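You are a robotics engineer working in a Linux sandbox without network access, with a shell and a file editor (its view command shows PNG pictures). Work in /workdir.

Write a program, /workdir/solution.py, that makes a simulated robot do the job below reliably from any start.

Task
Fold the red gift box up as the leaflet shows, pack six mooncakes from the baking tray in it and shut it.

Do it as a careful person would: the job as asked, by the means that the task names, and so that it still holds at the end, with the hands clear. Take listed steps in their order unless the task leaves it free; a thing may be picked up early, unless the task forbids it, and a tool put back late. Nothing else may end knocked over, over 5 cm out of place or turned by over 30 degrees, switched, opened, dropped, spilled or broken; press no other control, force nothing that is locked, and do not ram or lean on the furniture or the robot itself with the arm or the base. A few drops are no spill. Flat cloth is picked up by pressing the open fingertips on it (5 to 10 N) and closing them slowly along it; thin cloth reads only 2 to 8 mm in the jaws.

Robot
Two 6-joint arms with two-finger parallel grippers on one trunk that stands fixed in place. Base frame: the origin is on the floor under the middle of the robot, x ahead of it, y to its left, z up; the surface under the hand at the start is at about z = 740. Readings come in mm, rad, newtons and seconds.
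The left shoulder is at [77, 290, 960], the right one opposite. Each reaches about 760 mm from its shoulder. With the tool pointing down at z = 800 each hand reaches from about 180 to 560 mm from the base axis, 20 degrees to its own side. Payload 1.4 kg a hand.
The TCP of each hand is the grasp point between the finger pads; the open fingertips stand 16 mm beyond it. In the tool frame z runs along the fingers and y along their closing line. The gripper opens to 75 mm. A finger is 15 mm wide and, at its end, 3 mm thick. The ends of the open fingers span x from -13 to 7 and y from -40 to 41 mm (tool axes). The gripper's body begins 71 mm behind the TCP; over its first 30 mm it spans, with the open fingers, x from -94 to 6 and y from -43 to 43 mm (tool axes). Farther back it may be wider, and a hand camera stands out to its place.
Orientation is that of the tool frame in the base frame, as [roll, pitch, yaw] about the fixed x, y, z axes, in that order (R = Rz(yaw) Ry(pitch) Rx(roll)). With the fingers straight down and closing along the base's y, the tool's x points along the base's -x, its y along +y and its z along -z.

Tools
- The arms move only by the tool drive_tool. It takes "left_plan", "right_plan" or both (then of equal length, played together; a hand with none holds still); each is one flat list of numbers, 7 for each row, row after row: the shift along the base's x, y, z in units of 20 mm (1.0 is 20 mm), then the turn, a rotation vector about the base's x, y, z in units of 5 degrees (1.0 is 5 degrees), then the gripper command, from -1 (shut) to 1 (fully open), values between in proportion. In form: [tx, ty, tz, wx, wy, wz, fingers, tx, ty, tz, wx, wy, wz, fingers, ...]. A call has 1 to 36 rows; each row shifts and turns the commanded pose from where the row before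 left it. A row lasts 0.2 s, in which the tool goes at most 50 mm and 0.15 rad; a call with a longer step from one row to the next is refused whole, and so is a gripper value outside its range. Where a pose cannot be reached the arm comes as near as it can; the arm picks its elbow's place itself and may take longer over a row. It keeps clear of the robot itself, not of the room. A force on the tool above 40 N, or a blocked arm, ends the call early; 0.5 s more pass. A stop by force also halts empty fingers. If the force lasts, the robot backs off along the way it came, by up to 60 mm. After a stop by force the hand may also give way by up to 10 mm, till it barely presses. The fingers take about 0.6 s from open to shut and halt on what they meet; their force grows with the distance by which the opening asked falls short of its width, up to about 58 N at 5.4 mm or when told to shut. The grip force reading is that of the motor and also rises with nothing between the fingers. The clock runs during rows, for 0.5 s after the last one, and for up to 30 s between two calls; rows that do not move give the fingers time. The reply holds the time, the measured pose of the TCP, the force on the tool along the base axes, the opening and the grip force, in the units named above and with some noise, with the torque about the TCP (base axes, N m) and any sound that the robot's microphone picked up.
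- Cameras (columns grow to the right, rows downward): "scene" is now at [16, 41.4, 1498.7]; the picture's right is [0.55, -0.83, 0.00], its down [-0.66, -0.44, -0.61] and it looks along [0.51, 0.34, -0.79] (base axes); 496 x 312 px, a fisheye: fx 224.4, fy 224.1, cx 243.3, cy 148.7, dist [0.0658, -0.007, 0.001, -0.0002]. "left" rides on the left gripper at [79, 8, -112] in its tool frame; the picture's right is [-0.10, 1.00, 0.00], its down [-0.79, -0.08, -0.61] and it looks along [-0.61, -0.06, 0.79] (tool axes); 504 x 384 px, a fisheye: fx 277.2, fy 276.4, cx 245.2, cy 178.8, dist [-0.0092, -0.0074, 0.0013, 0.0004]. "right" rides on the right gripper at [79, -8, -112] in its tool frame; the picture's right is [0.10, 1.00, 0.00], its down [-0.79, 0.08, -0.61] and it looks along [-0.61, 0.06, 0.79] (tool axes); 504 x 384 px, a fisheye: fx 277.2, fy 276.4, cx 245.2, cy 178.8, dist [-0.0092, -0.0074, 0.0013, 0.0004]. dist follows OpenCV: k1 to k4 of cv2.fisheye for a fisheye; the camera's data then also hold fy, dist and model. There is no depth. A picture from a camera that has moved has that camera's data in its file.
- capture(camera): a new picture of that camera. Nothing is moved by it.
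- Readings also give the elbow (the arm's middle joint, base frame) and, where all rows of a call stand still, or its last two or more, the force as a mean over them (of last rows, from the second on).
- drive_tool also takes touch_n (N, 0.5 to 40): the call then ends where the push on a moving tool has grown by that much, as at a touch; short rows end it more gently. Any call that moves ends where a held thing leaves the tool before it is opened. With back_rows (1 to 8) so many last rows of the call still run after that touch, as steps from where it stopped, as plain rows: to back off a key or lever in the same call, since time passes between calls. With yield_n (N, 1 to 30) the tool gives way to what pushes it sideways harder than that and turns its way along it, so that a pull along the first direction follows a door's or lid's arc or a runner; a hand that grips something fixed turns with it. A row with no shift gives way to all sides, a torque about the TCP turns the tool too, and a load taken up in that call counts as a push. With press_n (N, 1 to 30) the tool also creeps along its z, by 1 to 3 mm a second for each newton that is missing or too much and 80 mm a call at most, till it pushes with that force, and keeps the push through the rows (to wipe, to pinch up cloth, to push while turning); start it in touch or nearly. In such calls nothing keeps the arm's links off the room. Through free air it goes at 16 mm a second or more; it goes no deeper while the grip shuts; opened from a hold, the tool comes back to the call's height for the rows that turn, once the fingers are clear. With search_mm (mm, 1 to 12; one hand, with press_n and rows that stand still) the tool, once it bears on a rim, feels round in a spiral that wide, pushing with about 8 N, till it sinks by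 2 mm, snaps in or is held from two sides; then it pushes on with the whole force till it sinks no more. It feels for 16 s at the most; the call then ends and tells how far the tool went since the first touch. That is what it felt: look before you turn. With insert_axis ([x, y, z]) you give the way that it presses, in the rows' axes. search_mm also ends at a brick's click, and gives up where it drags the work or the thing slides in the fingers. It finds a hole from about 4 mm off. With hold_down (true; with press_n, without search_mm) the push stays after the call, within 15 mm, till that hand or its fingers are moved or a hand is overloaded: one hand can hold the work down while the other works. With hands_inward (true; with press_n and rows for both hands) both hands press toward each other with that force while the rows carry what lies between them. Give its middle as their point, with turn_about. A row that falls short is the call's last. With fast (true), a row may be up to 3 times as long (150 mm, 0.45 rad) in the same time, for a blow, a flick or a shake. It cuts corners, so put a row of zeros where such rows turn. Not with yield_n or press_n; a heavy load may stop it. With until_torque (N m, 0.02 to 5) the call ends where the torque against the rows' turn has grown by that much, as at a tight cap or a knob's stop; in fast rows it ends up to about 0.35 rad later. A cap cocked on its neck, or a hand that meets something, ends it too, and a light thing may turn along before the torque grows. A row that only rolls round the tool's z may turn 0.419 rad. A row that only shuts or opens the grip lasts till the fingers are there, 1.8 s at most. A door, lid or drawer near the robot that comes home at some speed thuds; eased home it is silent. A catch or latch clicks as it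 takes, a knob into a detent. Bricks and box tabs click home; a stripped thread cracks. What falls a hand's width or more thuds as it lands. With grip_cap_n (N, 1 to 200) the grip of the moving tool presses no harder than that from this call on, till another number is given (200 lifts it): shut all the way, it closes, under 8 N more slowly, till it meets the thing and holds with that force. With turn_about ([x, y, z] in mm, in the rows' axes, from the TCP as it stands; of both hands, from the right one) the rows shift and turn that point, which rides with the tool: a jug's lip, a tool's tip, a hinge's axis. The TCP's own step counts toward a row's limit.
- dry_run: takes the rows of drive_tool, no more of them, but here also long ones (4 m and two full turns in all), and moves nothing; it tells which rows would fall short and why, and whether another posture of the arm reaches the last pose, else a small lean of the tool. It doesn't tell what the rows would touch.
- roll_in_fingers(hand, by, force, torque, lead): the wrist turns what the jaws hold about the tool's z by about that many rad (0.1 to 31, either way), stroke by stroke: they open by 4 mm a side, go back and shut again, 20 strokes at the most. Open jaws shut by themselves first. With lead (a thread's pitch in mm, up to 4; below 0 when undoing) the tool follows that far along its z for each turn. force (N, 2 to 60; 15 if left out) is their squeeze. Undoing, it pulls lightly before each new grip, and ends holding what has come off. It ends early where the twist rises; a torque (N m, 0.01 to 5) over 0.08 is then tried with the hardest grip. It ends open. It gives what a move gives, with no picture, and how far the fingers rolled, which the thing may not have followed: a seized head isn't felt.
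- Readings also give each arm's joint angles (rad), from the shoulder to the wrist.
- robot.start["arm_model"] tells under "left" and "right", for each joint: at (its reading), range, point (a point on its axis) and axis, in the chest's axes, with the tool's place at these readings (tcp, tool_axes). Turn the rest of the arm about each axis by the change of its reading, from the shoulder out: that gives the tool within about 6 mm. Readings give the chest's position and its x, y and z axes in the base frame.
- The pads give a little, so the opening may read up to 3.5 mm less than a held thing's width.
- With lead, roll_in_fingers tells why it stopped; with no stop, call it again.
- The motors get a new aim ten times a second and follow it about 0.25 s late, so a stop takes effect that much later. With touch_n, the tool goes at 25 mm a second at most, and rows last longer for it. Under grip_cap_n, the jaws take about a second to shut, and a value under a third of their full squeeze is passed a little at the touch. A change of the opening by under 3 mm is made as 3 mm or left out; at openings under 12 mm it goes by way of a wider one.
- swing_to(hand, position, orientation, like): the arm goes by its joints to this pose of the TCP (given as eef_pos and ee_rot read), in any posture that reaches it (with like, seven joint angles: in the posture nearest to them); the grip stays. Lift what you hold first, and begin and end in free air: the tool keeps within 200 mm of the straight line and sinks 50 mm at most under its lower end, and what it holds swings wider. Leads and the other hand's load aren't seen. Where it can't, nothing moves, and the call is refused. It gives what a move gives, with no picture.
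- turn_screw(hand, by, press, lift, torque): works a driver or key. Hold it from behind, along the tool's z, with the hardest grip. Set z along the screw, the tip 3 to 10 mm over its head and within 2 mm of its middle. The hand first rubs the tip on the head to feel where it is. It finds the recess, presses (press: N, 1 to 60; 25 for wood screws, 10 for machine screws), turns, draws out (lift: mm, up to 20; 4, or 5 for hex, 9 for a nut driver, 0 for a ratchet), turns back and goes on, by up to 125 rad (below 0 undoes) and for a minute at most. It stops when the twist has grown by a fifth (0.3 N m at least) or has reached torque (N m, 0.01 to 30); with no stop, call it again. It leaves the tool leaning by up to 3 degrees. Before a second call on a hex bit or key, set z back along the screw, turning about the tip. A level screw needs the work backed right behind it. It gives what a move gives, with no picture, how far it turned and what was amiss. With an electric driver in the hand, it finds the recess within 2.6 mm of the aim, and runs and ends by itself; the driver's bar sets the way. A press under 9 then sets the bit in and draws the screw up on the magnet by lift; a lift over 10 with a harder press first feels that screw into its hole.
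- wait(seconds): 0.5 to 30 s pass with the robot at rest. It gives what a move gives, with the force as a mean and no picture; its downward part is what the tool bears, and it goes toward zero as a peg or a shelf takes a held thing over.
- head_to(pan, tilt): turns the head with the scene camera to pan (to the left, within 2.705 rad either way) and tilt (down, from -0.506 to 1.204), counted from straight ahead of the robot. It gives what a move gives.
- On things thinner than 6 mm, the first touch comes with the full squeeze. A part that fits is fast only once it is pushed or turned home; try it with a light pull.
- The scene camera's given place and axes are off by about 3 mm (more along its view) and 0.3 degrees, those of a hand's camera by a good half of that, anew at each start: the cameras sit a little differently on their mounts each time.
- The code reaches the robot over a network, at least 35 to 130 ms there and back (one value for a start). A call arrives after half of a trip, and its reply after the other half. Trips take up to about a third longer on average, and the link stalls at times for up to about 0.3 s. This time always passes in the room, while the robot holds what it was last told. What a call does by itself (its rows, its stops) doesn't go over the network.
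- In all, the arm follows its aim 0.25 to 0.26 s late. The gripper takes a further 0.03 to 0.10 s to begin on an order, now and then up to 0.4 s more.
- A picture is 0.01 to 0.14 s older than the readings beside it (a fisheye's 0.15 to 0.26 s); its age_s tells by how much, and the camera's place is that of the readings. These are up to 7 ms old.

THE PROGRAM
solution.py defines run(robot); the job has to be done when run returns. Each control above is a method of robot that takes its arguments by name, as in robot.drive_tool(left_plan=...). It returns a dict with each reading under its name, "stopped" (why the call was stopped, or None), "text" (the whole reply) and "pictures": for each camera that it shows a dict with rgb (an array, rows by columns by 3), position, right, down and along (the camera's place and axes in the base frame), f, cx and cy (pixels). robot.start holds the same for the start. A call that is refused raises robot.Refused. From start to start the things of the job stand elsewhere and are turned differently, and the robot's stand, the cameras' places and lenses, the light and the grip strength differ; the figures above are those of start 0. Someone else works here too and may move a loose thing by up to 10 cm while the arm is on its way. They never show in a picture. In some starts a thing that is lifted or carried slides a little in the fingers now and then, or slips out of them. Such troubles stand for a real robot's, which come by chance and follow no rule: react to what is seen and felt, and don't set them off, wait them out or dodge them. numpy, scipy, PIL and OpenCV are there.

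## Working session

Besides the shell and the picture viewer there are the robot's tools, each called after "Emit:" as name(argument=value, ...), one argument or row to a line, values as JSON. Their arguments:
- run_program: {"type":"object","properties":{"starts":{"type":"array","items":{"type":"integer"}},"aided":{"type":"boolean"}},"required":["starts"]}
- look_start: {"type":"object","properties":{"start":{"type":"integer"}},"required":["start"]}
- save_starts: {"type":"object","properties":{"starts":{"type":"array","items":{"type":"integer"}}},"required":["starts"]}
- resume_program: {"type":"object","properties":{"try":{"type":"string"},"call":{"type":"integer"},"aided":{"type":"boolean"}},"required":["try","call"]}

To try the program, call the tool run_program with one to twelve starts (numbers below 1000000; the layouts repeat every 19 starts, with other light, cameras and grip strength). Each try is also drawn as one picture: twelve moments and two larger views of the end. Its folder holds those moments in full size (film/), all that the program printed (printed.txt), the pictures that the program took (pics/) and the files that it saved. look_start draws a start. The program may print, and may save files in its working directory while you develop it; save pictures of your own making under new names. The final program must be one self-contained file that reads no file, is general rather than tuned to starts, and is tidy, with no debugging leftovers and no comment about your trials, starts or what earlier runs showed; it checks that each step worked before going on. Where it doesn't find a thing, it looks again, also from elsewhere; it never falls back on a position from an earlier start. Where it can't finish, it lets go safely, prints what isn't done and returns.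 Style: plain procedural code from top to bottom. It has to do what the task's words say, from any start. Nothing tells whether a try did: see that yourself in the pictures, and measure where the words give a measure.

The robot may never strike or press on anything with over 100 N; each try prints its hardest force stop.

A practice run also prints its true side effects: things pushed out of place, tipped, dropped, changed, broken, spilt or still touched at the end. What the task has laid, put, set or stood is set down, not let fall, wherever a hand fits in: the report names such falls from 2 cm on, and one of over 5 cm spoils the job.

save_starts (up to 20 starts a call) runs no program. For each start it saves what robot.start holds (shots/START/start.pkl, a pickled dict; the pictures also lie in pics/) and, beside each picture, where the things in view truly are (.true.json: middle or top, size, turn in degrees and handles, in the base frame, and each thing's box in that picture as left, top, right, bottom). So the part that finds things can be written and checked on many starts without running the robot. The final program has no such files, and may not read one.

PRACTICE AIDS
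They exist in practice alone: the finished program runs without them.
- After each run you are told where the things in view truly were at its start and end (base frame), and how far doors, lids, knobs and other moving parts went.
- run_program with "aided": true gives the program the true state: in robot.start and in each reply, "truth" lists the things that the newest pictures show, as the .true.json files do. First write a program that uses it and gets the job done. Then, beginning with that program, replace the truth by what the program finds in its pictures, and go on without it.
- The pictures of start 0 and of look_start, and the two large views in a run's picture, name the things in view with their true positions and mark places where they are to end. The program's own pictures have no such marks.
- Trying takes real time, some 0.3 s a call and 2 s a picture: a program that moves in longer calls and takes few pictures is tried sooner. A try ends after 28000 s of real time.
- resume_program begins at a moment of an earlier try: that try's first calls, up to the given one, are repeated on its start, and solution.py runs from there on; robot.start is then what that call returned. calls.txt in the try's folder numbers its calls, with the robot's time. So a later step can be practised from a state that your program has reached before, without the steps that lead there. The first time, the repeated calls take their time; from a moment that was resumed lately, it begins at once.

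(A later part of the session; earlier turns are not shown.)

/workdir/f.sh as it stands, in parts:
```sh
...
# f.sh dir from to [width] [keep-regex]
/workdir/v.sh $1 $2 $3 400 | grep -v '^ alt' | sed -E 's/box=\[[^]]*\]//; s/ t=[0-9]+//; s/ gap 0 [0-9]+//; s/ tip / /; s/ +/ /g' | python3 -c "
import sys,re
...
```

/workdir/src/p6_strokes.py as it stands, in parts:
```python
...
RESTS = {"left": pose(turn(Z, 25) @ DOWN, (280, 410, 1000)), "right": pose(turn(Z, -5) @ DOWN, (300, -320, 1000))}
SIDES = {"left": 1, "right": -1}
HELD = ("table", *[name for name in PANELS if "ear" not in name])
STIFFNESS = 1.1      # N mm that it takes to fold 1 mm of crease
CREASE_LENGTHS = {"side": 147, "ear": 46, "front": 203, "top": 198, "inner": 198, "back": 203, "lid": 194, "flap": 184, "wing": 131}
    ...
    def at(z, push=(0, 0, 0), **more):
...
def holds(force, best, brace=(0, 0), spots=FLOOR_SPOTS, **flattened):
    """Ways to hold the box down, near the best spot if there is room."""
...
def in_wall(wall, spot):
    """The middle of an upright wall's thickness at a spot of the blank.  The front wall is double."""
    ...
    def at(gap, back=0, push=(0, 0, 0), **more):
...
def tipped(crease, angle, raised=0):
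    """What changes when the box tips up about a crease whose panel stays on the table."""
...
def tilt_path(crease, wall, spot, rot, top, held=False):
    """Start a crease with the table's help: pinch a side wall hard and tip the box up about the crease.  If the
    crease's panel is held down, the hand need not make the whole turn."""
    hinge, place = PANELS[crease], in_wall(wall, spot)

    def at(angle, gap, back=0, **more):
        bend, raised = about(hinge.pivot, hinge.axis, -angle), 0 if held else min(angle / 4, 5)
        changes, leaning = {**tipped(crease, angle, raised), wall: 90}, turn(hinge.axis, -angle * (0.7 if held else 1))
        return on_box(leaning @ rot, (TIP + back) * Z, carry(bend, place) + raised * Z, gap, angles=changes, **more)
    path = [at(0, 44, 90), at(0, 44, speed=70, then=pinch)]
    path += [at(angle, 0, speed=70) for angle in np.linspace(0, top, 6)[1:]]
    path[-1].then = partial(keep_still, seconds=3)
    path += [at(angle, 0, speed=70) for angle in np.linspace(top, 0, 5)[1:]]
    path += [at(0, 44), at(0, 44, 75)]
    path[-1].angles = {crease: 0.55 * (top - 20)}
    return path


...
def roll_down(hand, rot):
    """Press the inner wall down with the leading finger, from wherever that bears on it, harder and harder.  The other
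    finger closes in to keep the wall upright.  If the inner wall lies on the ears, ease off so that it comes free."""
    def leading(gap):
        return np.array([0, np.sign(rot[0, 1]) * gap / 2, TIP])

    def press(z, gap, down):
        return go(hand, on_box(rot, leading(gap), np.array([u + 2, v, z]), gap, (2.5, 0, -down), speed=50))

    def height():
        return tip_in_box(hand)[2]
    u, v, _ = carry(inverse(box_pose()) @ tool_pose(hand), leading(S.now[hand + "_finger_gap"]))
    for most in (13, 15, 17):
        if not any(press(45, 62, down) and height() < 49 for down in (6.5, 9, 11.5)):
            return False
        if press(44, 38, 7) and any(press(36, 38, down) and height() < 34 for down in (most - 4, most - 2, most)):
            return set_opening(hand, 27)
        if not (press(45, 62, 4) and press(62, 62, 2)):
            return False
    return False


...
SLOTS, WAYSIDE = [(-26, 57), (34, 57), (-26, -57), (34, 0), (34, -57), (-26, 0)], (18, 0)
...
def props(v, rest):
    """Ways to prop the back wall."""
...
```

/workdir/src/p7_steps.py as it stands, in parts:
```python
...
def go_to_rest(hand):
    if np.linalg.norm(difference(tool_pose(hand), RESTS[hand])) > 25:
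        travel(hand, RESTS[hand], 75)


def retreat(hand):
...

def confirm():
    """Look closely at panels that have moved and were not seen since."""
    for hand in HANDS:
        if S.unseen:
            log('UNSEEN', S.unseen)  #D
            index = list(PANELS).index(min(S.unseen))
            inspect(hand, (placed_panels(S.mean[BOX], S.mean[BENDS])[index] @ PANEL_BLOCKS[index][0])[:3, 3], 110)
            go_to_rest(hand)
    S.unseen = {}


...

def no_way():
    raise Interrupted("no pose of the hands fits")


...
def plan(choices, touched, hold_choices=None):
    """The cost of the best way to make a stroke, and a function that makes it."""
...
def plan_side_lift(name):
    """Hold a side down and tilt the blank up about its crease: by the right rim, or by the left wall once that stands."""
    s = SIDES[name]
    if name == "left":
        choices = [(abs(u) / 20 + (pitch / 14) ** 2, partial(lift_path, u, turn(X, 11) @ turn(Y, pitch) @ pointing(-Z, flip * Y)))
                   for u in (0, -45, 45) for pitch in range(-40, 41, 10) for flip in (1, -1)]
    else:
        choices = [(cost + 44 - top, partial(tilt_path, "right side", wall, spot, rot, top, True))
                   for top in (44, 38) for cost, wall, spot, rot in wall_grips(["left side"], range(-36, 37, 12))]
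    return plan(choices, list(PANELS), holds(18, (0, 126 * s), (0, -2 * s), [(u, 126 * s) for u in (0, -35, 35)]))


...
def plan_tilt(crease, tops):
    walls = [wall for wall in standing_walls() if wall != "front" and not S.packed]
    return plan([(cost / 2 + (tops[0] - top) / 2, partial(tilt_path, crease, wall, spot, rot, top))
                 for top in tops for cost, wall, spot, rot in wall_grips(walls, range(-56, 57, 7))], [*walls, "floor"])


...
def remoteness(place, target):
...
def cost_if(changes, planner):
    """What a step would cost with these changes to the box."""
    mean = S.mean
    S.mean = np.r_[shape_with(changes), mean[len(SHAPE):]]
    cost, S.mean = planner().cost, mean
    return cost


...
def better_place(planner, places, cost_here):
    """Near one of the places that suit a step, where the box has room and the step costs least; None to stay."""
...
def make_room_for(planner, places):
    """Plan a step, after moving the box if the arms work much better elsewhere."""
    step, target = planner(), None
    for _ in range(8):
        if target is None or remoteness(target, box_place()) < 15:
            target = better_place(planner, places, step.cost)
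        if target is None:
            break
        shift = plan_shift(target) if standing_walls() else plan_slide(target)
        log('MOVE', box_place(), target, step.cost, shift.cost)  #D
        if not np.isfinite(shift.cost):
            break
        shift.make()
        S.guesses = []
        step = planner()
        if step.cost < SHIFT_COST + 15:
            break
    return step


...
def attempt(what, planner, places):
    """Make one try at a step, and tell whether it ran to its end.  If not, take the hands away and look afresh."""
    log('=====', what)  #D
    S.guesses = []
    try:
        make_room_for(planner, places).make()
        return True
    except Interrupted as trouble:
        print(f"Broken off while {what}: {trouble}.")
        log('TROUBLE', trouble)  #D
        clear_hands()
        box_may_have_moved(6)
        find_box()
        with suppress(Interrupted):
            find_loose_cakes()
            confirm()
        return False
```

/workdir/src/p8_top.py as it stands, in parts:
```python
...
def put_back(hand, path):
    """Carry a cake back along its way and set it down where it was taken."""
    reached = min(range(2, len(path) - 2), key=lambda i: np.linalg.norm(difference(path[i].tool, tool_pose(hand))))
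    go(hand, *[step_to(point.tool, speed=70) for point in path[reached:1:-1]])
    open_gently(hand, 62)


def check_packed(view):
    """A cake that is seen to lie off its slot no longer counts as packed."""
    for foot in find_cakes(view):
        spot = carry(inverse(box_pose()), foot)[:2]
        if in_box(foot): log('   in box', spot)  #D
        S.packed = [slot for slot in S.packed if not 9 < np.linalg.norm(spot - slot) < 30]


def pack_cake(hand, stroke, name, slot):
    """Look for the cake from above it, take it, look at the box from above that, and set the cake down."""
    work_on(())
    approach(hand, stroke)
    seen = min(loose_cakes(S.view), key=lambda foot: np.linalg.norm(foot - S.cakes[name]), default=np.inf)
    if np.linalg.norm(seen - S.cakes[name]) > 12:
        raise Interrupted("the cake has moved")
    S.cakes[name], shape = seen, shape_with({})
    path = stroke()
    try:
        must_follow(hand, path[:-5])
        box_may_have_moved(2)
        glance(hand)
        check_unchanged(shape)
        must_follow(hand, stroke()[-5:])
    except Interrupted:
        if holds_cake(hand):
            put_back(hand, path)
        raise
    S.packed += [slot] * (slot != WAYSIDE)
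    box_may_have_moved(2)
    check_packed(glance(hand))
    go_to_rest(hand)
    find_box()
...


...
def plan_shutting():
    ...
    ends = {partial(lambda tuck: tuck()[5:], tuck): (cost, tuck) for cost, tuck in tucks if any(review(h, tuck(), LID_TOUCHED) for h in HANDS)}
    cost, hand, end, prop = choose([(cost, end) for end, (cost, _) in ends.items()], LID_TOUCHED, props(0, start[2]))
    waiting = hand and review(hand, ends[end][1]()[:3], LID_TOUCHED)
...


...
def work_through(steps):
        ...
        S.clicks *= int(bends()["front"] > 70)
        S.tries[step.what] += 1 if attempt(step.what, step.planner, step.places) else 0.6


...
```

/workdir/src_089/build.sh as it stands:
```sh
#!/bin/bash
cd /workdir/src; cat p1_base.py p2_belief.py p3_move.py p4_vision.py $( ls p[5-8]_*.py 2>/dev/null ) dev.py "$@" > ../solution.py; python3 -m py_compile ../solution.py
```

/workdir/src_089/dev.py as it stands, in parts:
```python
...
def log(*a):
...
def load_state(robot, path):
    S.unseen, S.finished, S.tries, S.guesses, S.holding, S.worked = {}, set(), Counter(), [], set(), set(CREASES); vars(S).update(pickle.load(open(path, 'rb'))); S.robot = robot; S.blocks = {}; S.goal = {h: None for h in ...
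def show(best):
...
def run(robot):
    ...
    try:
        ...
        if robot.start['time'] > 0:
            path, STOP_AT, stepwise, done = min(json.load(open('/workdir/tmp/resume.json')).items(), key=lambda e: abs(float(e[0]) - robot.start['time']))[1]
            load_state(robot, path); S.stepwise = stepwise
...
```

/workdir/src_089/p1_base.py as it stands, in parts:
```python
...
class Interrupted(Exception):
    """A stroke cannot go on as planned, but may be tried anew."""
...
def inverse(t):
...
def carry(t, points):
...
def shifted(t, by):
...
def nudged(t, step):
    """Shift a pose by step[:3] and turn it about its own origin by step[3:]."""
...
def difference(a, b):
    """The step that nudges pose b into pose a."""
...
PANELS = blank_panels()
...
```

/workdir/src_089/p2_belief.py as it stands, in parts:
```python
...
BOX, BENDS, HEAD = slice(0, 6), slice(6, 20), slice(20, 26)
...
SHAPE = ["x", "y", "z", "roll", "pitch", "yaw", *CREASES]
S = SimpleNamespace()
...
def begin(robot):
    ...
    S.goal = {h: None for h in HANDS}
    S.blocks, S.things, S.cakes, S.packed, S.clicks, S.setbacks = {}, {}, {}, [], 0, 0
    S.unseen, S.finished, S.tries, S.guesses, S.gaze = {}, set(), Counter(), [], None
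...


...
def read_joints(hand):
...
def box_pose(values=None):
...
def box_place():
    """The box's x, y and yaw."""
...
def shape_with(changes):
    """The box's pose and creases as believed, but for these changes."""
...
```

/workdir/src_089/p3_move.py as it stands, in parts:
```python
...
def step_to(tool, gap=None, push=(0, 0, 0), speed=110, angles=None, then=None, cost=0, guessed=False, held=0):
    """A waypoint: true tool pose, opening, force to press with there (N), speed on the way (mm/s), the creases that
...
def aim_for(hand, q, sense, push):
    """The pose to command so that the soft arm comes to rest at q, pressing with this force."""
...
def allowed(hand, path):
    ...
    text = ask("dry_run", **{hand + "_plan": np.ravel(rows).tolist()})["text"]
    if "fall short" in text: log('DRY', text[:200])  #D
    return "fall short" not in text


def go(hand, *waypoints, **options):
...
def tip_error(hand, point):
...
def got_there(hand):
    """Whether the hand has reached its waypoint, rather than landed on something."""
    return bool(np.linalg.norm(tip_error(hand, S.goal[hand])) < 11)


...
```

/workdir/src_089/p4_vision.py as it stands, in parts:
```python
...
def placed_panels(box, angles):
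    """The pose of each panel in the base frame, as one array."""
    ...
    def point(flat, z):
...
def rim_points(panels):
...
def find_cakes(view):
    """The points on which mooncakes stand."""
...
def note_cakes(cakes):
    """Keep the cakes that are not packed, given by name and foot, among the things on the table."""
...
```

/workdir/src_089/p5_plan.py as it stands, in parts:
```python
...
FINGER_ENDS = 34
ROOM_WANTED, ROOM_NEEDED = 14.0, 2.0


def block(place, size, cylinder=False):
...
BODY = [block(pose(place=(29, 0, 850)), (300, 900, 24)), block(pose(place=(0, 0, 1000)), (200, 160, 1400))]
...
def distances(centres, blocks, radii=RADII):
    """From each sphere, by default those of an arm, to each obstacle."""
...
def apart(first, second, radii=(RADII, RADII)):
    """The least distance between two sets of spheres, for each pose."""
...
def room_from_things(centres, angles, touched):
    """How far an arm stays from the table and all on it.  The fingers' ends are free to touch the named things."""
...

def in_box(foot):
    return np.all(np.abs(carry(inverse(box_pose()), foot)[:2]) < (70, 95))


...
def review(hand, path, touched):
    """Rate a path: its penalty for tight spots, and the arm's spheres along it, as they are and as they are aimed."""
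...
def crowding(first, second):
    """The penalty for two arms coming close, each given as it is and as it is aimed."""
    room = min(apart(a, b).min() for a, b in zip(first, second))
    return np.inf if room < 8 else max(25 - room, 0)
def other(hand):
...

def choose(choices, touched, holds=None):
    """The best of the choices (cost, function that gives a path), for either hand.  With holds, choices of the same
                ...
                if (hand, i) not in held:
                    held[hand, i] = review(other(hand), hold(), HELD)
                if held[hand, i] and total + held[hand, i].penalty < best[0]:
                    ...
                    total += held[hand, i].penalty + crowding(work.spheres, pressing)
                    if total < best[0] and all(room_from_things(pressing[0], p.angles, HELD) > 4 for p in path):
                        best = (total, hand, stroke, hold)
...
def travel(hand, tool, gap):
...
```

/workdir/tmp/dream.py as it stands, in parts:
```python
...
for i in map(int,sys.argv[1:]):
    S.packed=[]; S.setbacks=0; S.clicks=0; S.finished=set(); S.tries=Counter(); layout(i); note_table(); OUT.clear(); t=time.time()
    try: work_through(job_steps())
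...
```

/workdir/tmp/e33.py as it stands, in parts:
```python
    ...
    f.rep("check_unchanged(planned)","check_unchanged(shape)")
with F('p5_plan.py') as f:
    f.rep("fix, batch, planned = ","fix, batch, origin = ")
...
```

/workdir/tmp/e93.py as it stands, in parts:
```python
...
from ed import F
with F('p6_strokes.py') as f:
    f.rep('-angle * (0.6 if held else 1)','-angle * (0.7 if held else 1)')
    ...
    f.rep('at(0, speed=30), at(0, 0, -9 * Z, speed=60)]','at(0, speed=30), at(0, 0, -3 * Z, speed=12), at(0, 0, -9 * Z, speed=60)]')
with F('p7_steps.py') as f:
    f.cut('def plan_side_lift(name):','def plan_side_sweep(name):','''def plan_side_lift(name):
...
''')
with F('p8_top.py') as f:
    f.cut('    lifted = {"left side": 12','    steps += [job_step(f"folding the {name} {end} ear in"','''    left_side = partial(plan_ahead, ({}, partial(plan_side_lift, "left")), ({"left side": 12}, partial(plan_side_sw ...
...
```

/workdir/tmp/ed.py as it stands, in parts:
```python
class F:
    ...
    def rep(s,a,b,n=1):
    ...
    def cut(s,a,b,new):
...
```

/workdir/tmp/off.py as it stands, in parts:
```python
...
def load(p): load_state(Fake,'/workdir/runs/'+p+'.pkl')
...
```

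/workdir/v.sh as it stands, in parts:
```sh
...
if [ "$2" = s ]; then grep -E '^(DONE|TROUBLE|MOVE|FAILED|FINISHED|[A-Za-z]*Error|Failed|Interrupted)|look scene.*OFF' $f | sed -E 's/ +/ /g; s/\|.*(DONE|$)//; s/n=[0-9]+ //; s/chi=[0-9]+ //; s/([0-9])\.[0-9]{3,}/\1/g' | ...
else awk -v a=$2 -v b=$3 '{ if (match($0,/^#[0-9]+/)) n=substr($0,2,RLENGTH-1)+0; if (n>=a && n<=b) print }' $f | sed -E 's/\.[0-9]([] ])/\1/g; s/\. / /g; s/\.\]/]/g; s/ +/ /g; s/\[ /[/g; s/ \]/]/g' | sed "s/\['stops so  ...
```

```bash
cd /workdir; python3 tmp/rest.py 094_start22 | cut -c1-200; ./s.sh 094_start22 | tail -8 | cut -c1-120; n=$(grep -n "===== rolling" runs/094_start22/log.txt | head -1 | cut -d: -f1); sed -n "$n,$((n+36))p" runs/094_start22/log.txt | grep -E " t=" | tail -19 | sed -E 's/ +/ /g; s/box=\[[^]]*\]//; s/\.[0-9]([] ])/\1/g; s/ t=[0-9]+//; s/(lfe|rfe|ls|rs)=[0-9]+ //g' | cut -c1-140
```

```text
094_start22 232rstopp 387rstopp 430rstopp 432rstopp 444rstopp 494rstopp
   l 0:1 100:2 200:3 300:2 400:3 500:3
   r 0:3 100:4 200:6 300:4 400:5
#328 rfwoe !phm@333 |  ~front=47/26 ~top=1/45
#335 rfwoe !phm@343 |  ~top=22/45 ~inner=22/1
#348 rfwoe | top=40 ~top=2/40
#390 rfwoe !phm@395 |  ~top=15/40 ~inner=43/1
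#397 rfwoe !phm@405 |  ~top=15/40 ~inner=24/1
#410 rfwoe !swcs@452 un | front=37 top=45 ~top=26/45 ~inner=21/2
#461 rfwoe un | front=41 ~top=24/43 ~inner=18/1
FAILED
#306 r tip [-82 1 82] e [-8 2 -5. ] [90, 30, 1] F [-7 0 1] gap 26 0 |  inner=8 top=11 front=90 
#307 r tip [-81. 0 81] e [-9 2 -6] [90, 30, 1] F [-11 -0 0] gap 26 0 |  inner=10 top=13 front=91 
#308 r tip [-81 0 81. ] e [-12 2 -4] [90, 45, 1] F [-7 2 4] gap 38 0 |  inner=12 top=18 front=91 
#309 r tip [-76. -0. 76] e [-9 2 -8] [90, 45, 1] F [-11 0 3] gap 38 0 |  inner=12 top=30 front=91 
#310 r tip [-70. -0 66] e [ -4 1 -12] [90, 60, 1] F [-10 -0 3] gap 51 0 |  top=57 inner=13 front=91 
#311 r tip [-65 -0 60] e [ 0 1. -9] [90, 75, 1] F [-8 -1 3] gap 61 0 |  top=70 inner=12 front=91 
#312 r tip [-64 -0 55] e [ 4 0 -10] [90, 75, 1] F [6 4 2] gap 61 0 |  top=78 inner=10 front=91 
#313 r tip [-52 -2 35] e [10 -2. -9] [] F [-7 -2 3] gap 61 0 |  inner=13 top=98 front=91 
#314 r tip [-64 -6 26] e [-14 -6 -17] [] F [-8 -1 3] gap 38 1 |  top=48 front=79 
#315 r tip [-64 -6 26] e [-14 -6 -9] [] F [-5. 0 9] gap 38 1 |  top=48 front=79 
#316 r tip [-66. -6 27] e [-15 -5 -8] [] F [-3 1 8] gap 27 2 |  top=42 front=84 inner=-2 
#317 r tip [-93 -6 15] e [-26 -6 3] [90, 84, 60, 90, 90, 90, 90] F [ 0 -0 18] gap 28 7 |  front=49 top=69 inner=4 
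#318 r tip [-75 -7 33. ] e [-8 -7 21. ] [90, 84, 60, 90, 90, 90, 90] F [-0 -0 22] gap 4 11 |  top=12 front=86 inner=-7 
#319 r tip [-90 -8 18] e [-26 -8 6] [90, 84, 60, 90, 90, 90, 90] F [-3 -1. 18] gap 23 14 |  front=52 top=61 inner=4 
#320 r tip [-90 -8 15] e [-17 -8 -9] [90, 84, 96, 90, 90, 90, 90] F [2 0 2] gap 27 1 |  front=49 top=65 inner=4 
#321 r tip [-73 -5 32] e [-0 -5 7] [90, 84, 96, 90, 90, 90, 90] F [-1 -1. 4] gap 3 10 |  top=8 front=86 inner=-7 
#322 r tip [-79 -5 57] e [ -6 -5 -10] [90, 84, 96, 90, 90, 90, 90] F [-0 -0 -3. ] gap 26 0 |  inner=1 top=36 front=63 
#323 r tip [-81 -5 60] e [-8 -5 -7] [90, 84, 96, 90, 90, 90, 90] F [-5 -1 -1] gap 3 2 |  inner=-3 top=23 front=75 
#324 r tip [-120. -8 6] e [-47. -8 -47] [90, 84, 96, 90, 90, 90, 90] F [ 4 4 12] gap 4 4 |  inner=8 top=90 front=0 
```

```bash
cd /workdir; for s in 21 26 33 34 35 36 37; do n=$(grep -n "===== rolling" runs/094_start$s/log.txt | head -1 | cut -d: -f1); echo "-- $s"; sed -n "$n,$((n+60))p" runs/094_start$s/log.txt | grep -E " t=" | grep -B1 -m3 -E "\] \[\] F.*gap (6[0-9]|3[5-9])" | tail -4| sed -E 's/ +/ /g; s/box=\[[^]]*\]//; s/\.[0-9]([] ])/\1/g; s/ t=[0-9]+//; s/(lfe|rfe|ls|rs|front)=[0-9]+ //g; s/F \[[^]]*\]//' | cut -c1-100; done; grep -n "EDGE_PLACE" src/p*.py | head -3
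```

```text
-- 21
#417 r tip [-61 -29 58] e [16 -2 -1] [90, 75, 1]  gap 61 0 |  top=73 inner=10 
#418 r tip [-52 -30 40. ] e [ 7 -0 -5. ] []  gap 61 0 |  top=97 inner=10 
#419 r tip [-50 -31 38] e [-2 -1 -5] []  gap 39 4 |  top=98 inner=17 
#420 r tip [-50 -31 32] e [-2 -1 -3] []  gap 38 1 |  top=99 inner=26 
-- 26
#316 r tip [-68 -27 61] e [12 8 3] [90, 75, 0]  gap 62 0 |  top=60 inner=13 
#317 r tip [-65. -26. 54] e [1 1. 9] []  gap 61 0 |  top=76 inner=17 
#318 r tip [-57 -29 35. ] e [ 8 -2 -10. ] []  gap 62 0 |  top=98 inner=19 
#319 r tip [-51 -30 29] e [ 2 -3 -14] []  gap 38 2 |  inner=25 top=98 
-- 33
#300 r tip [-72 -26 68] e [ 8 11 10. ] [90, 75, 0]  gap 62 0 |  top=50 inner=14 
#301 r tip [-68 -26 47] e [1 0 2] []  gap 62 0 |  top=90 inner=13 
#302 r tip [-51 -26 41] e [ 6 -0. -2] []  gap 37 0 |  top=98 inner=12 
#303 r tip [-52. -27 34] e [ 6 -0 -1] []  gap 37 0 |  top=98 inner=24 
-- 34
#344 r tip [-67 -28 58] e [ 8 7 -3] [90, 75, 1]  gap 61 0 |  top=70 inner=12 
#345 r tip [-61 -27 42] e [ 4 0 -2] []  gap 62 0 |  top=95 inner=12 
#346 r tip [-52 -27 40] e [ 1 0 -3] []  gap 39 5 |  top=97 inner=15 
#347 r tip [-52 -27 32] e [ 1 0 -3] []  gap 38 0 |  top=98 inner=26 
-- 35
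#352 r tip [-67. -27 57] e [ 9. 0 -3. ] [90, 75, 1]  gap 62 0 |  top=71 inner=12 
#353 r tip [-59 -27 37] e [ 5 -0 -7] []  gap 62 0 |  top=98 inner=14 
#354 r tip [-51 -27 34] e [ 1 -0 -9] []  gap 38 2 |  top=98 inner=21 
#355 r tip [-52 -29 19] e [ 0 -2 -16] []  gap 37 1 |  inner=40 top=98 
-- 36
#350 r tip [-70 -28 61] e [9 6 3] [90, 75, 1]  gap 61 0 |  top=65 inner=12 
#351 r tip [-63 -28 43] e [ 5 -0 -1] []  gap 62 0 |  top=96 inner=10 
#352 r tip [-54 -27 40] e [ 2 0 -3] []  gap 38 5 |  top=98 inner=14 
#353 r tip [-54 -27 33] e [ 2 0. -2] []  gap 37 1 |  top=98 inner=26 
-- 37
#283 r tip [-68 -27 61] e [12 7. 5] [90, 75, 0]  gap 62 0 |  top=61 inner=13 
#284 r tip [-59 -28 42. ] e [ 7 -1 -3. ] []  gap 62 0 |  top=96 inner=11 
#285 r tip [-49. -27 40] e [ 6. -0 -3] []  gap 38 4 |  top=98 inner=12 
#286 r tip [-51 -28 36] e [ 3 -1 0] []  gap 37 0 |  top=99 inner=18 
src/p4_vision.py:104:EDGE_PANEL, EDGE_PLACE, EDGE_OUT, EDGE_CUT = edge_samples()
src/p4_vision.py:158:    middle, outward = point(EDGE_PLACE, CARD / 2), point(EDGE_PLACE + EDGE_OUT, CARD / 2)
src/p4_vision.py:159:    centre, along = (project(view, p) for p in (middle, point(EDGE_PLACE + EDGE_OUT[:, ::-1] * (1, -1), CARD / 2)))
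```

```bash
cd /workdir/src; cp -r /workdir/src /workdir/src_094; cat > ../tmp/e1.py <<'E'
import sys; sys.path.insert(0,'/workdir/tmp')
from ed import F
with F('p2_belief.py') as f:
    f.rep("S.blocks, S.things, S.cakes, S.packed, S.clicks, S.setbacks = {}, {}, {}, [], 0, 0",
          "S.blocks, S.things, S.cakes, S.packed, S.clicks, S.setbacks, S.refusals = {}, {}, {}, [], 0, 0, 0")
with F('p3_move.py') as f:
    f.rep('''    return bool(np.linalg.norm(tip_error(hand, S.goal[hand])) < 11)
''','''    error = tip_error(hand, S.goal[hand])
    return bool(error[2] < 9 and np.linalg.norm(error) < 15)


def recall_aim(hand):
    """A stop leaves the commanded pose unknown by some millimetres.  In free air, the readings tell where it is."""
    if np.linalg.norm(tip_error(hand, S.goal[hand])) > 4:
        log('RECALL', hand, tip_error(hand, S.goal[hand]))  #D
        S.aim[hand] = nudged(S.aim[hand], 0.85 * difference(aim_for(hand, read_joints(hand), S.sense[hand], np.zeros(3)), S.aim[hand]))
''')
    f.rep('''    if "fall short" in text: log('DRY', text[:200])  #D
''','''    if "fall short" in text: log('DRY', text[:200])  #D
    S.refusals += "other arm" in text
''')
with F('p5_plan.py') as f:
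    f.rep('''def in_box(foot):''','''def hits_robot(crease, top):
    """A penalty for the box coming near the robot's body as it tips up about a crease."""
    shapes = [shape_with(tipped(crease, angle)) for angle in np.linspace(0, top, 4)[1:]]
    room = min(distances(rim_points(placed_panels(shape[BOX], shape[BENDS])), BODY, np.zeros(1)).min() for shape in shapes)
    return np.inf if room < 8 else 2 * max(20 - room, 0)


def in_box(foot):''')
    f.rep('''    """The penalty for two arms coming close, each given as it is and as it is aimed."""
    room = min(apart(a, b).min() for a, b in zip(first, second))''','''    """The penalty for two arms coming close, each given as it is and as it is aimed.  Each refusal asks for more room."""
    room = min(apart(a, b).min() for a, b in zip(first, second)) - 18 * S.refusals''')
    f.rep("def choose(choices, touched, holds=None):","def choose(choices, touched, holds=None, held_things=HELD):")
    f.rep("review(other(hand), hold(), HELD)","review(other(hand), hold(), held_things)")
    f.rep("room_from_things(pressing[0], p.angles, HELD)","room_from_things(pressing[0], p.angles, held_things)")
    f.rep("ROOM_WANTED, ROOM_NEEDED = 14.0, 2.0\n","ROOM_WANTED, ROOM_NEEDED = 14.0, 2.0\nHELD = (\"table\", *[name for name in PANELS if \"ear\" not in name])\n")
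with F('p6_strokes.py') as f:
    f.rep('HELD = ("table", *[name for name in PANELS if "ear" not in name])\n','')
    f.rep('''    path += [at(angle, 0, speed=70) for angle in np.linspace(top, 0, 5)[1:]]
    path += [at(0, 44), at(0, 44, 75)]
    path[-1].angles = {crease: 0.55 * (top - 20)}''','''    path += [at(angle, 0, speed=70) for angle in np.linspace(top, rest, 5)[1:]]
    path += [at(rest, 44), at(rest, 44, 75)]
    path[-1].angles = {crease: 0.55 * (top - 20)}''')
    f.rep("    hinge, place = PANELS[crease], in_wall(wall, spot)\n","    hinge, place, rest = PANELS[crease], in_wall(wall, spot), 11 * held\n")
    f.rep("np.array([u + 2, v, z]), gap, (2.5, 0, -down)","np.array([min(u + 2, -34), v, z]), gap, (2.5, 0, -down)")
    f.rep("for down in (6.5, 9, 11.5)):","for down in (5.5, 7.5, 9.5, 11.5)):")
with F('p7_steps.py') as f:
    f.rep('''        travel(hand, RESTS[hand], 75)
''','''        travel(hand, RESTS[hand], 75)
        recall_aim(hand)
''')
    f.rep('''    return plan(choices, list(PANELS), holds(18, (0, 126 * s), (0, -2 * s), [(u, 126 * s) for u in (0, -35, 35)]))''',
'''    tight = hits_robot(name + " side", 42)
    return plan([(cost + tight, stroke) for cost, stroke in choices], list(PANELS),
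                holds(18, (0, 126 * s), (0, -2 * s), [(u, 126 * s) for u in (0, -35, 35)]))''')
    f.rep('''    return plan([(cost / 2 + (tops[0] - top) / 2, partial(tilt_path, crease, wall, spot, rot, top))
                 for top in tops for''','''    costs = {top: (tops[0] - top) / 2 + hits_robot(crease, top) for top in tops}
    return plan([(cost / 2 + costs[top], partial(tilt_path, crease, wall, spot, rot, top))
                 for top in tops for''')
    f.rep('''    mean = S.mean
    S.mean = np.r_[shape_with(changes), mean[len(SHAPE):]]
    cost, S.mean = planner().cost, mean
    return cost''','''    mean, cakes = S.mean, S.cakes
    riding = {name: carry(inverse(box_pose()), foot) for name, foot in cakes.items() if in_box(foot)}
    S.mean = np.r_[shape_with(changes), mean[len(SHAPE):]]
    note_cakes({**cakes, **{name: carry(box_pose(), foot) for name, foot in riding.items()}})
    cost, S.mean = planner().cost, mean
    note_cakes(cakes)
    return cost''')
    f.rep('''    step, target = planner(), None
    for _ in range(8):
        if target is None or remoteness(target, box_place()) < 15:
            target = better_place(planner, places, step.cost)
''','''    step, target, searches = planner(), None, 0
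    for _ in range(8):
        if target is None or remoteness(target, box_place()) < 15:
            target, searches = better_place(planner, places, step.cost) if searches < 2 else None, searches + 1
''')
    f.rep('''    """Make one try at a step, and tell whether it ran to its end.  If not, take the hands away and look afresh."""''',
          '''    """Make one try at a step, and tell how much it counts.  If it is broken off, take the hands away and look afresh."""''')
    f.rep('''        make_room_for(planner, places).make()
        return True''','''        make_room_for(planner, places).make()
        return 1''')
    f.rep('''            confirm()
        return False''','''            confirm()
        return 1.5 if str(trouble) == NO_WAY else 0.6''')
    f.rep('''def no_way():
    raise Interrupted("no pose of the hands fits")''','''NO_WAY = "no pose of the hands fits"


def no_way():
    raise Interrupted(NO_WAY)''')
with F('p8_top.py') as f:
    f.rep("props(0, start[2]))","props(0, start[2]), (\"table\", *PANELS))")
    f.rep('''        S.tries[step.what] += 1 if attempt(step.what, step.planner, step.places) else 0.6''','''        S.refusals *= S.setbacks > 0
        S.tries[step.what] += attempt(step.what, step.planner, step.places)''')
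    f.rep('''    go(hand, *[step_to(point.tool, speed=70) for point in path[reached:1:-1]])''','''    go(hand, *[step_to(shifted(point.tool, 20 * Z), speed=70) for point in path[reached:2:-1]], step_to(path[2].tool, speed=50))''')
    f.cut('def check_packed(view):','def pack_cake(','''def check_packed(view):
    """A cake that is seen off its slot still counts as packed if it leaves room for the others and for the lid's flaps."""
    open_slots = [slot for slot in SLOTS if all(np.linalg.norm(np.subtract(slot, spot)) > 30 for spot in S.packed)]
    for foot in find_cakes(view):
        spot = carry(inverse(box_pose()), foot)[:2]
        if in_box(foot): log('   in box', spot)  #D
        others = [slot for slot in S.packed if not 9 < np.linalg.norm(spot - slot) < 30]
        harmless = spot[0] > -36 and abs(spot[1]) < 67 and all(np.linalg.norm(spot - slot) > 51 for slot in open_slots)
        S.packed = others + [tuple(spot)] * bool(harmless and len(others) < len(S.packed))


''')
with F('dev.py') as f:
    f.rep("vars(S).update(pickle.load(open(path, 'rb')))","S.refusals = 0; vars(S).update(pickle.load(open(path, 'rb')))")
E
python3 ../tmp/e1.py && ./build.sh && grep -n "def note_cakes" -A8 p4_vision.py; cat ../tmp/off.py | head -30; sed -i 's/S.packed=\[\]; S.setbacks=0;/S.packed=[]; S.setbacks=0; S.refusals=0;/' ../tmp/dream.py; cd ..; export OMP_NUM_THREADS=1; (timeout 500 python3 tmp/dream.py 8 2 > tmp/d1.txt 2>&1 &) ; timeout 500 python3 tmp/dream.py 16 14 > tmp/d2.txt 2>&1; sleep 5; cat tmp/d1.txt tmp/d2.txt
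```

```text
473:def note_cakes(cakes):
474-    """Keep the cakes that are not packed, given by name and foot, among the things on the table."""
475-    S.things = {name: thing for name, thing in S.things.items() if name not in S.cakes}
476-    S.cakes = dict(cakes)
477-    S.things.update({name: cake_block(foot, CAKE_WIDTH) for name, foot in S.cakes.items()})
import sys, os, time, pickle
os.chdir('/workdir/tmp')
exec(open('/workdir/solution.py').read())
class Fake:
    start = pickle.load(open('/workdir/shots/3/start.pkl','rb'))
begin(Fake)
def setbox(x,y,yaw,**a):
    S.mean[[0,1,5]]=x,y,yaw; S.mean[BENDS]=0
    for k,v in a.items():
        for i,c in enumerate(CREASES):
            if c==k or c.endswith(' '+k): S.mean[BENDS.start+i]=v
from collections import Counter
def why(hand, path, touched):
    arm=S.arm[hand]; q=joints_for(arm,np.array([p.tool for p in path]))
    low = np.maximum(arm.range[:, 0], (-180, -180, 25, -180, 10, -180)); high = np.minimum(arm.range[:, 1], (180, 180, 180, 180, 170, 180))
    m=np.stack([q-low,high-q])
    if m.min()<5:
        i=np.unravel_index(m.argmin(),m.shape); return f"J{i[2]+1}{'-+'[i[0]]}", m.min()-5
    names=["table",*PANELS,*S.things]; worst=(99,)
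    for k,p in enumerate(path):
        c=arm_spheres(hand,p.tool[None],p.width)
        blocks=[block(pose(place=(0, 0, TABLE - 500)), (4000, 4000, 1000)), *box_blocks(p.angles), *S.things.values()]
        g=distances(c,blocks)[0]; near=[n in touched for n in names]; g[:FINGER_ENDS,near]=np.inf; g[:50,near]+=8
        i=np.unravel_index(g.argmin(),g.shape); part='tip' if i[0]<34 else 'fing' if i[0]<50 else 'body' if i[0]<71 else 'cam' if i[0]<74 else 'link'
        worst=min(worst,(g.min(),f'{names[i[1]]}/{part}@{k}'))
        a=aim_for(hand,q[k],0,p.push); ca=arm_spheres(hand,a[None],p.width)
        worst=min(worst,(distances(c,BODY)[:,:-3].min()-5,f'plate@{k}'),(distances(ca,BODY)[:,:-3].min()-8,f'plateaim@{k}'),(room_from_robot(c)-4.9,'self'),(room_from_robot(ca)-7.9,'selfaim'))
        if slack(arm,joints_for(arm,a))<1.5: return 'aimslack',0
    return ('ok ' if worst[0]>=2 else '')+worst[1], worst[0]
def WHY(job):
8 (344, 203, 30)  mrfls:43 sls:43 flsu:12 srs[>(390, 150, 10)]shil(390, 150, 10)c1:18 frsu:5 flbei:14 frbei:32 flfei:25 frfei:15 sfw:13 rfwoe[>(405, 170, 55)]shil(405, 170, 55)c0:24 pth:10 pth:10 sbw:7 slw[>(345, 120, 0)]shil(345, 120, 0)c1:0 flw:16 srw:12 frw:5 rbw:21 ff[>(365, 110, 48)]shil(365, 110, 48)c0:3 mrfc[>(345, 150, 28)]shil(345, 150, 28)c0:32 pm1:29r40 pm1:29l0 pm2:29r32 pm3:29r8 pm4:29r40 pm4:19l0 pm5:19l16 pm6:15l24 sl:32 pld:0 403s
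16 (284, 142, 40)  mrfls[>(390, 190, 35)]dral(390, 190, 40)c0:9 sls:7 flsu:11 srs:23 frsu:3 flbei:20 frbei:26 flfei[>(400, 130, 5)]shil(400, 130, 5)c0:23 frfei:13 sfw:10 rfwoe[>(450, 130, 10)]shil(450, 130, 10)c0:30 pth:10 pth:10 sbw:17 slw:6 flw[>(345, 120, 0)]shil(345, 120, 0)c0:12 srw:12 frw:5 rbw:21 ff[>(345, 150, 48)]shil(345, 150, 48)c0:4 mrfc:27 pm1:27r24 pm2:27r48 pm3:23l32 pm4:23r40 pm5:19l24 pm6:19l32 sl:20 pld:0 262s
```

```bash
pkill -f dream.py; cd /workdir; cat tmp/d1.txt tmp/d2.txt | cut -c1-60; cp -r src src_095
```

```text
8 (344, 203, 30)  mrfls:43 sls:43 flsu:12 srs[>(390, 150, 10
16 (284, 142, 40)  mrfls[>(390, 190, 35)]dral(390, 190, 40)c
```

Emit:
run_program(
  starts=[38,39,40,41,43,45,46,47,53,54],
  aided=true,
)

```text
start 38: the program ran to its end; ended at 1479 s after 660 calls; force stops 0; side effects: none; picture: runs/095_start38/film.png
truly, at the start (base frame, mm): red gift box middle [405.0, 160.0, 741.0], turned -85.0 degrees; mooncake middle [405.0, -167.0, 756.0], turned 140.0 degrees; red gift box inside top [407.0, 160.0, 743.0], turned -85.0 degrees; mooncake middle [325.0, -166.0, 756.0], turned 106.0 degrees; mooncake middle [327.0, -86.0, 756.0], turned 89.0 degrees; mooncake middle [407.0, -87.0, 756.0], turned 123.0 degrees; mooncake middle [485.0, -169.0, 756.0], turned 174.0 degrees; mooncake middle [487.0, -89.0, 756.0], turned 157.0 degrees; baking tray middle [406.0, -127.0, 746.0], turned -91.0 degrees; red gift box front wall middle [304.0, 150.0, 741.0], turned to -0.0 degrees (shut 90.0, open 0.0); red gift box wall top middle [277.0, 148.0, 741.0], turned to -0.0 degrees (shut 90.0, open 0.0); red gift box inner wall middle [249.0, 145.0, 741.0], turned to -0.0 degrees (shut 90.0, open 0.0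); red gift box right front ear middle [315.0, 25.0, 741.0], turned to -0.0 degrees (shut 90.0, open 0.0); red gift box left front ear middle [291.0, 276.0, 741.0], turned to -0.0 degrees (shut 90.0, open 0.0); red gift box right side middle [417.0, 34.0, 741.0], turned to 0.0 degrees (shut 90.0, open 0.0); red gift box left side middle [393.0, 286.0, 741.0], turned to 0.0 degrees (shut 90.0, open 0.0)
truly, at the end (base frame, mm): red gift box inside top [332.0, 138.0, 743.0], turned -42.0 degrees; red gift box left side middle [256.0, 205.0, 766.0], turned to 89.8 degrees (shut 90.0, open 0.0); red gift box back wall middle [383.0, 194.0, 766.0], turned to 87.6 degrees (shut 90.0, open 0.0); baking tray middle [406.0, -127.0, 746.0], turned -91.0 degrees; red gift box lid middle [335.0, 142.0, 787.0], turned to 95.0 degrees (shut 90.0, open 0.0); red gift box wall top middle [281.0, 83.0, 791.0], turned to 80.2 degrees (shut 90.0, open 0.0); yellow t-shirt middle [616.0, -312.0, 752.0], its own corners (two of the hem, then the upper outer ends) [[491.0, -241.0, 742.0], [504.0, -238.0, 752.0], [592.0, -322.0, 756.0], [597.0, -338.0, 745.0]], the middle of its top edge [518.0, -383.0, 749.0], 25% lying open; red gift box lid flap middle [287.0, 89.0, 764.0], turned to 84.7 degrees (shut 90.0, open 0.0); red gift box inner wall middle [284.0, 85.0, 768.0], turned to 98.9 degrees (shut 90.0, open 0.0); red gift box front wall middle [279.0, 80.0, 766.0], turned to 89.5 degrees (shut 90.0, open 0.0); red gift box right lid wing middle [403.0, 77.0, 769.0], turned to 99.8 degrees (shut 90.0, open 0.0); red gift box right side middle [406.0, 68.0, 766.0], turned to 90.0 degrees (shut 90.0, open 0.0)
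truly, parts that move: red gift box front wall turns from 90 (shut) to 0 (open) degrees: -0 at the start, -0 to 90.6 on the way, 89.5 at the end; red gift box wall top turns from 90 (shut) to 0 (open) degrees: -0 at the start, -0 to 98.1 on the way, 80.2 at the end; red gift box inner wall turns from 90 (shut) to 0 (open) degrees: -0 at the start, -0 to 110.4 on the way, 98.9 at the end; red gift box right front ear turns from 90 (shut) to 0 (open) degrees: -0 at the start, -37.3 to 145.1 on the way, 89.6 at the end; red gift box left front ear turns from 90 (shut) to 0 (open) degrees: -0 at the start, -27.9 to 147.5 on the way, 89.6 at the end; red gift box right side turns from 90 (shut) to 0 (open) degrees: 0 at the start, 0 to 148.9 on the way, 90 at the end; red gift box left side turns from 90 (shut) to 0 (open) degrees: 0 at the start, 0 to 146.5 on the way, 89.8 at the end; red gift box left back ear turns from 90 (shut) to 0 (open) degrees: 0 at the start, -27.9 to 152.1 on the way, 89.4 at the end
Broken off while folding the right back ear in: a stroke was cut short.

start 39: the program ran to its end; ended at 1972 s after 836 calls; force stops 0; side effects: none; picture: runs/095_start39/film.png
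truly, at the start (base frame, mm): red gift box middle [365.0, 271.0, 741.0], turned -74.0 degrees; mooncake middle [495.0, -54.0, 756.0], turned -115.0 degrees; red gift box inside top [366.0, 272.0, 743.0], turned -74.0 degrees; mooncake middle [454.0, 15.0, 756.0], turned -81.0 degrees; mooncake middle [523.0, 56.0, 756.0], turned -64.0 degrees; mooncake middle [564.0, -13.0, 756.0], turned -98.0 degrees; mooncake middle [605.0, -82.0, 756.0], turned -132.0 degrees; mooncake middle [536.0, -122.0, 756.0], turned -149.0 degrees; red gift box right front ear middle [300.0, 122.0, 741.0], turned to -0.0 degrees (shut 90.0, open 0.0); red gift box front wall middle [267.0, 244.0, 741.0], turned to -0.0 degrees (shut 90.0, open 0.0); red gift box wall top middle [240.0, 236.0, 741.0], turned to -0.0 degrees (shut 90.0, open 0.0); red gift box inner wall middle [214.0, 229.0, 741.0], turned to -0.0 degrees (shut 90.0, open 0.0); red gift box right side middle [399.0, 150.0, 741.0], turned to 0.0 degrees (shut 90.0, open 0.0); red gift box left front ear middle [232.0, 365.0, 741.0], turned to -0.0 degrees (shut 90.0, open 0.0); red gift box right back ear middle [496.0, 178.0, 741.0], turned to 0.0 degrees (shut 90.0, open 0.0); red gift box back wall middle [462.0, 299.0, 741.0], turned to -0.0 degrees (shut 90.0, open 0.0)
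truly, at the end (base frame, mm): red gift box inside top [330.0, 135.0, 743.0], turned -44.0 degrees; red gift box left side middle [256.0, 205.0, 766.0], turned to 91.1 degrees (shut 90.0, open 0.0); red gift box back wall middle [383.0, 189.0, 766.0], turned to 87.6 degrees (shut 90.0, open 0.0); red gift box lid middle [333.0, 139.0, 787.0], turned to 95.0 degrees (shut 90.0, open 0.0); red gift box wall top middle [277.0, 82.0, 791.0], turned to 80.7 degrees (shut 90.0, open 0.0); gift box leaflet middle [300.0, 760.0, 873.0], turned -31.0 degrees; red gift box lid flap middle [283.0, 87.0, 764.0], turned to 84.7 degrees (shut 90.0, open 0.0); red gift box inner wall middle [280.0, 84.0, 768.0], turned to 98.3 degrees (shut 90.0, open 0.0); red gift box front wall middle [275.0, 79.0, 766.0], turned to 89.5 degrees (shut 90.0, open 0.0); red gift box right lid wing middle [399.0, 71.0, 769.0], turned to 98.6 degrees (shut 90.0, open 0.0); red gift box right side middle [401.0, 63.0, 766.0], turned to 90.3 degrees (shut 90.0, open 0.0); baking tray middle [531.0, -45.0, 746.0], turned 29.0 degrees
truly, parts that move: red gift box right front ear turns from 90 (shut) to 0 (open) degrees: -0 at the start, -69.5 to 137.9 on the way, 89.6 at the end; red gift box front wall turns from 90 (shut) to 0 (open) degrees: -0 at the start, -0 to 90.7 on the way, 89.5 at the end; red gift box wall top turns from 90 (shut) to 0 (open) degrees: -0 at the start, -0 to 98.2 on the way, 80.7 at the end; red gift box inner wall turns from 90 (shut) to 0 (open) degrees: -0 at the start, -0 to 110.1 on the way, 98.3 at the end; red gift box right side turns from 90 (shut) to 0 (open) degrees: 0 at the start, 0 to 158 on the way, 90.3 at the end; red gift box left front ear turns from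 90 (shut) to 0 (open) degrees: -0 at the start, -58.3 to 151.2 on the way, 89.6 at the end; red gift box right back ear turns from 90 (shut) to 0 (open) degrees: 0 at the start, -37.6 to 150.9 on the way, 89.5 at the end; red gift box back wall turns from 90 (shut) to 0 (open) degrees: -0 at the start, -1.3 to 90.5 on the way, 87.6 at the end
Broken off while folding the right wing: a stroke was cut short.
Broken off while packing mooncake 4: a stroke was cut short.

start 40: the program ran to its end; ended at 1973 s after 909 calls; force stops 1, the hardest at 40 N; side effects: none; picture: runs/095_start40/film.png
truly, at the start (base frame, mm): red gift box middle [438.0, 181.0, 741.0], turned -72.0 degrees; mooncake middle [402.0, -154.0, 756.0], turned 135.0 degrees; red gift box inside top [439.0, 182.0, 743.0], turned -72.0 degrees; mooncake middle [322.0, -145.0, 756.0], turned 101.0 degrees; mooncake middle [410.0, -74.0, 756.0], turned 118.0 degrees; mooncake middle [330.0, -66.0, 756.0], turned 84.0 degrees; mooncake middle [489.0, -82.0, 756.0], turned 152.0 degrees; mooncake middle [481.0, -162.0, 756.0], turned 169.0 degrees; red gift box wall top middle [315.0, 142.0, 741.0], turned to -0.0 degrees (shut 90.0, open 0.0); red gift box inner wall middle [289.0, 133.0, 741.0], turned to -0.0 degrees (shut 90.0, open 0.0); red gift box front wall middle [341.0, 150.0, 741.0], turned to -0.0 degrees (shut 90.0, open 0.0); baking tray middle [406.0, -114.0, 746.0], turned -96.0 degrees; red gift box right front ear middle [379.0, 30.0, 741.0], turned to -0.0 degrees (shut 90.0, open 0.0); red gift box left front ear middle [302.0, 270.0, 741.0], turned to -0.0 degrees (shut 90.0, open 0.0); red gift box right side middle [476.0, 61.0, 741.0], turned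 to 0.0 degrees (shut 90.0, open 0.0); red gift box left side middle [399.0, 301.0, 741.0], turned to 0.0 degrees (shut 90.0, open 0.0)
truly, at the end (base frame, mm): red gift box inside top [388.0, 142.0, 743.0], turned -54.0 degrees; red gift box left side middle [327.0, 223.0, 766.0], turned to 89.7 degrees (shut 90.0, open 0.0); red gift box left lid wing middle [335.0, 219.0, 769.0], turned to 99.7 degrees (shut 90.0, open 0.0); baking tray middle [406.0, -114.0, 746.0], turned -96.0 degrees; red gift box lid middle [392.0, 145.0, 787.0], turned to 95.0 degrees (shut 90.0, open 0.0); red gift box back wall middle [449.0, 186.0, 766.0], turned to 87.6 degrees (shut 90.0, open 0.0); red gift box wall top middle [327.0, 97.0, 791.0], turned to 82.1 degrees (shut 90.0, open 0.0); red gift box inner wall middle [330.0, 99.0, 767.0], turned to 97.0 degrees (shut 90.0, open 0.0); red gift box lid flap middle [334.0, 102.0, 764.0], turned to 84.7 degrees (shut 90.0, open 0.0); red gift box front wall middle [324.0, 95.0, 766.0], turned to 89.5 degrees (shut 90.0, open 0.0); yellow t-shirt middle [616.0, -312.0, 752.0], its own corners (two of the hem, then the upper outer ends) [[491.0, -241.0, 742.0], [504.0, -238.0, 752.0], [592.0, -322.0, 756.0], [597.0, -338.0, 745.0]], the middle of its top edge [518.0, -383.0, 749.0], 25% lying open; red gift box right lid wing middle [446.0, 67.0, 769.0], turned to 99.7 degrees (shut 90.0, open 0.0); red gift box right side middle [446.0, 58.0, 766.0], turned to 89.9 degrees (shut 90.0, open 0.0)
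truly, parts that move: red gift box wall top turns from 90 (shut) to 0 (open) degrees: -0 at the start, -0 to 98.4 on the way, 82.1 at the end; red gift box inner wall turns from 90 (shut) to 0 (open) degrees: -0 at the start, -0 to 110.8 on the way, 97 at the end; red gift box front wall turns from 90 (shut) to 0 (open) degrees: -0 at the start, -0 to 90.6 on the way, 89.5 at the end; red gift box right front ear turns from 90 (shut) to 0 (open) degrees: -0 at the start, -41.5 to 146.4 on the way, 89.6 at the end; red gift box left front ear turns from 90 (shut) to 0 (open) degrees: -0 at the start, -14.7 to 147.8 on the way, 89.6 at the end; red gift box right side turns from 90 (shut) to 0 (open) degrees: 0 at the start, 0 to 149.8 on the way, 89.9 at the end; red gift box left side turns from 90 (shut) to 0 (open) degrees: 0 at the start, 0 to 141.6 on the way, 89.7 at the end; red gift box left back ear turns from 90 (shut) to 0 (open) degrees: 0 at the start, -14.7 to 150.4 on the way, 89.4 at the end
Broken off while folding the right back ear in: a stroke was cut short.
Broken off while folding the right back ear in: a stroke was cut short.
Broken off while folding the right back ear in: a stroke was cut short.
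Broken off while folding the right back ear in: a stroke was cut short.
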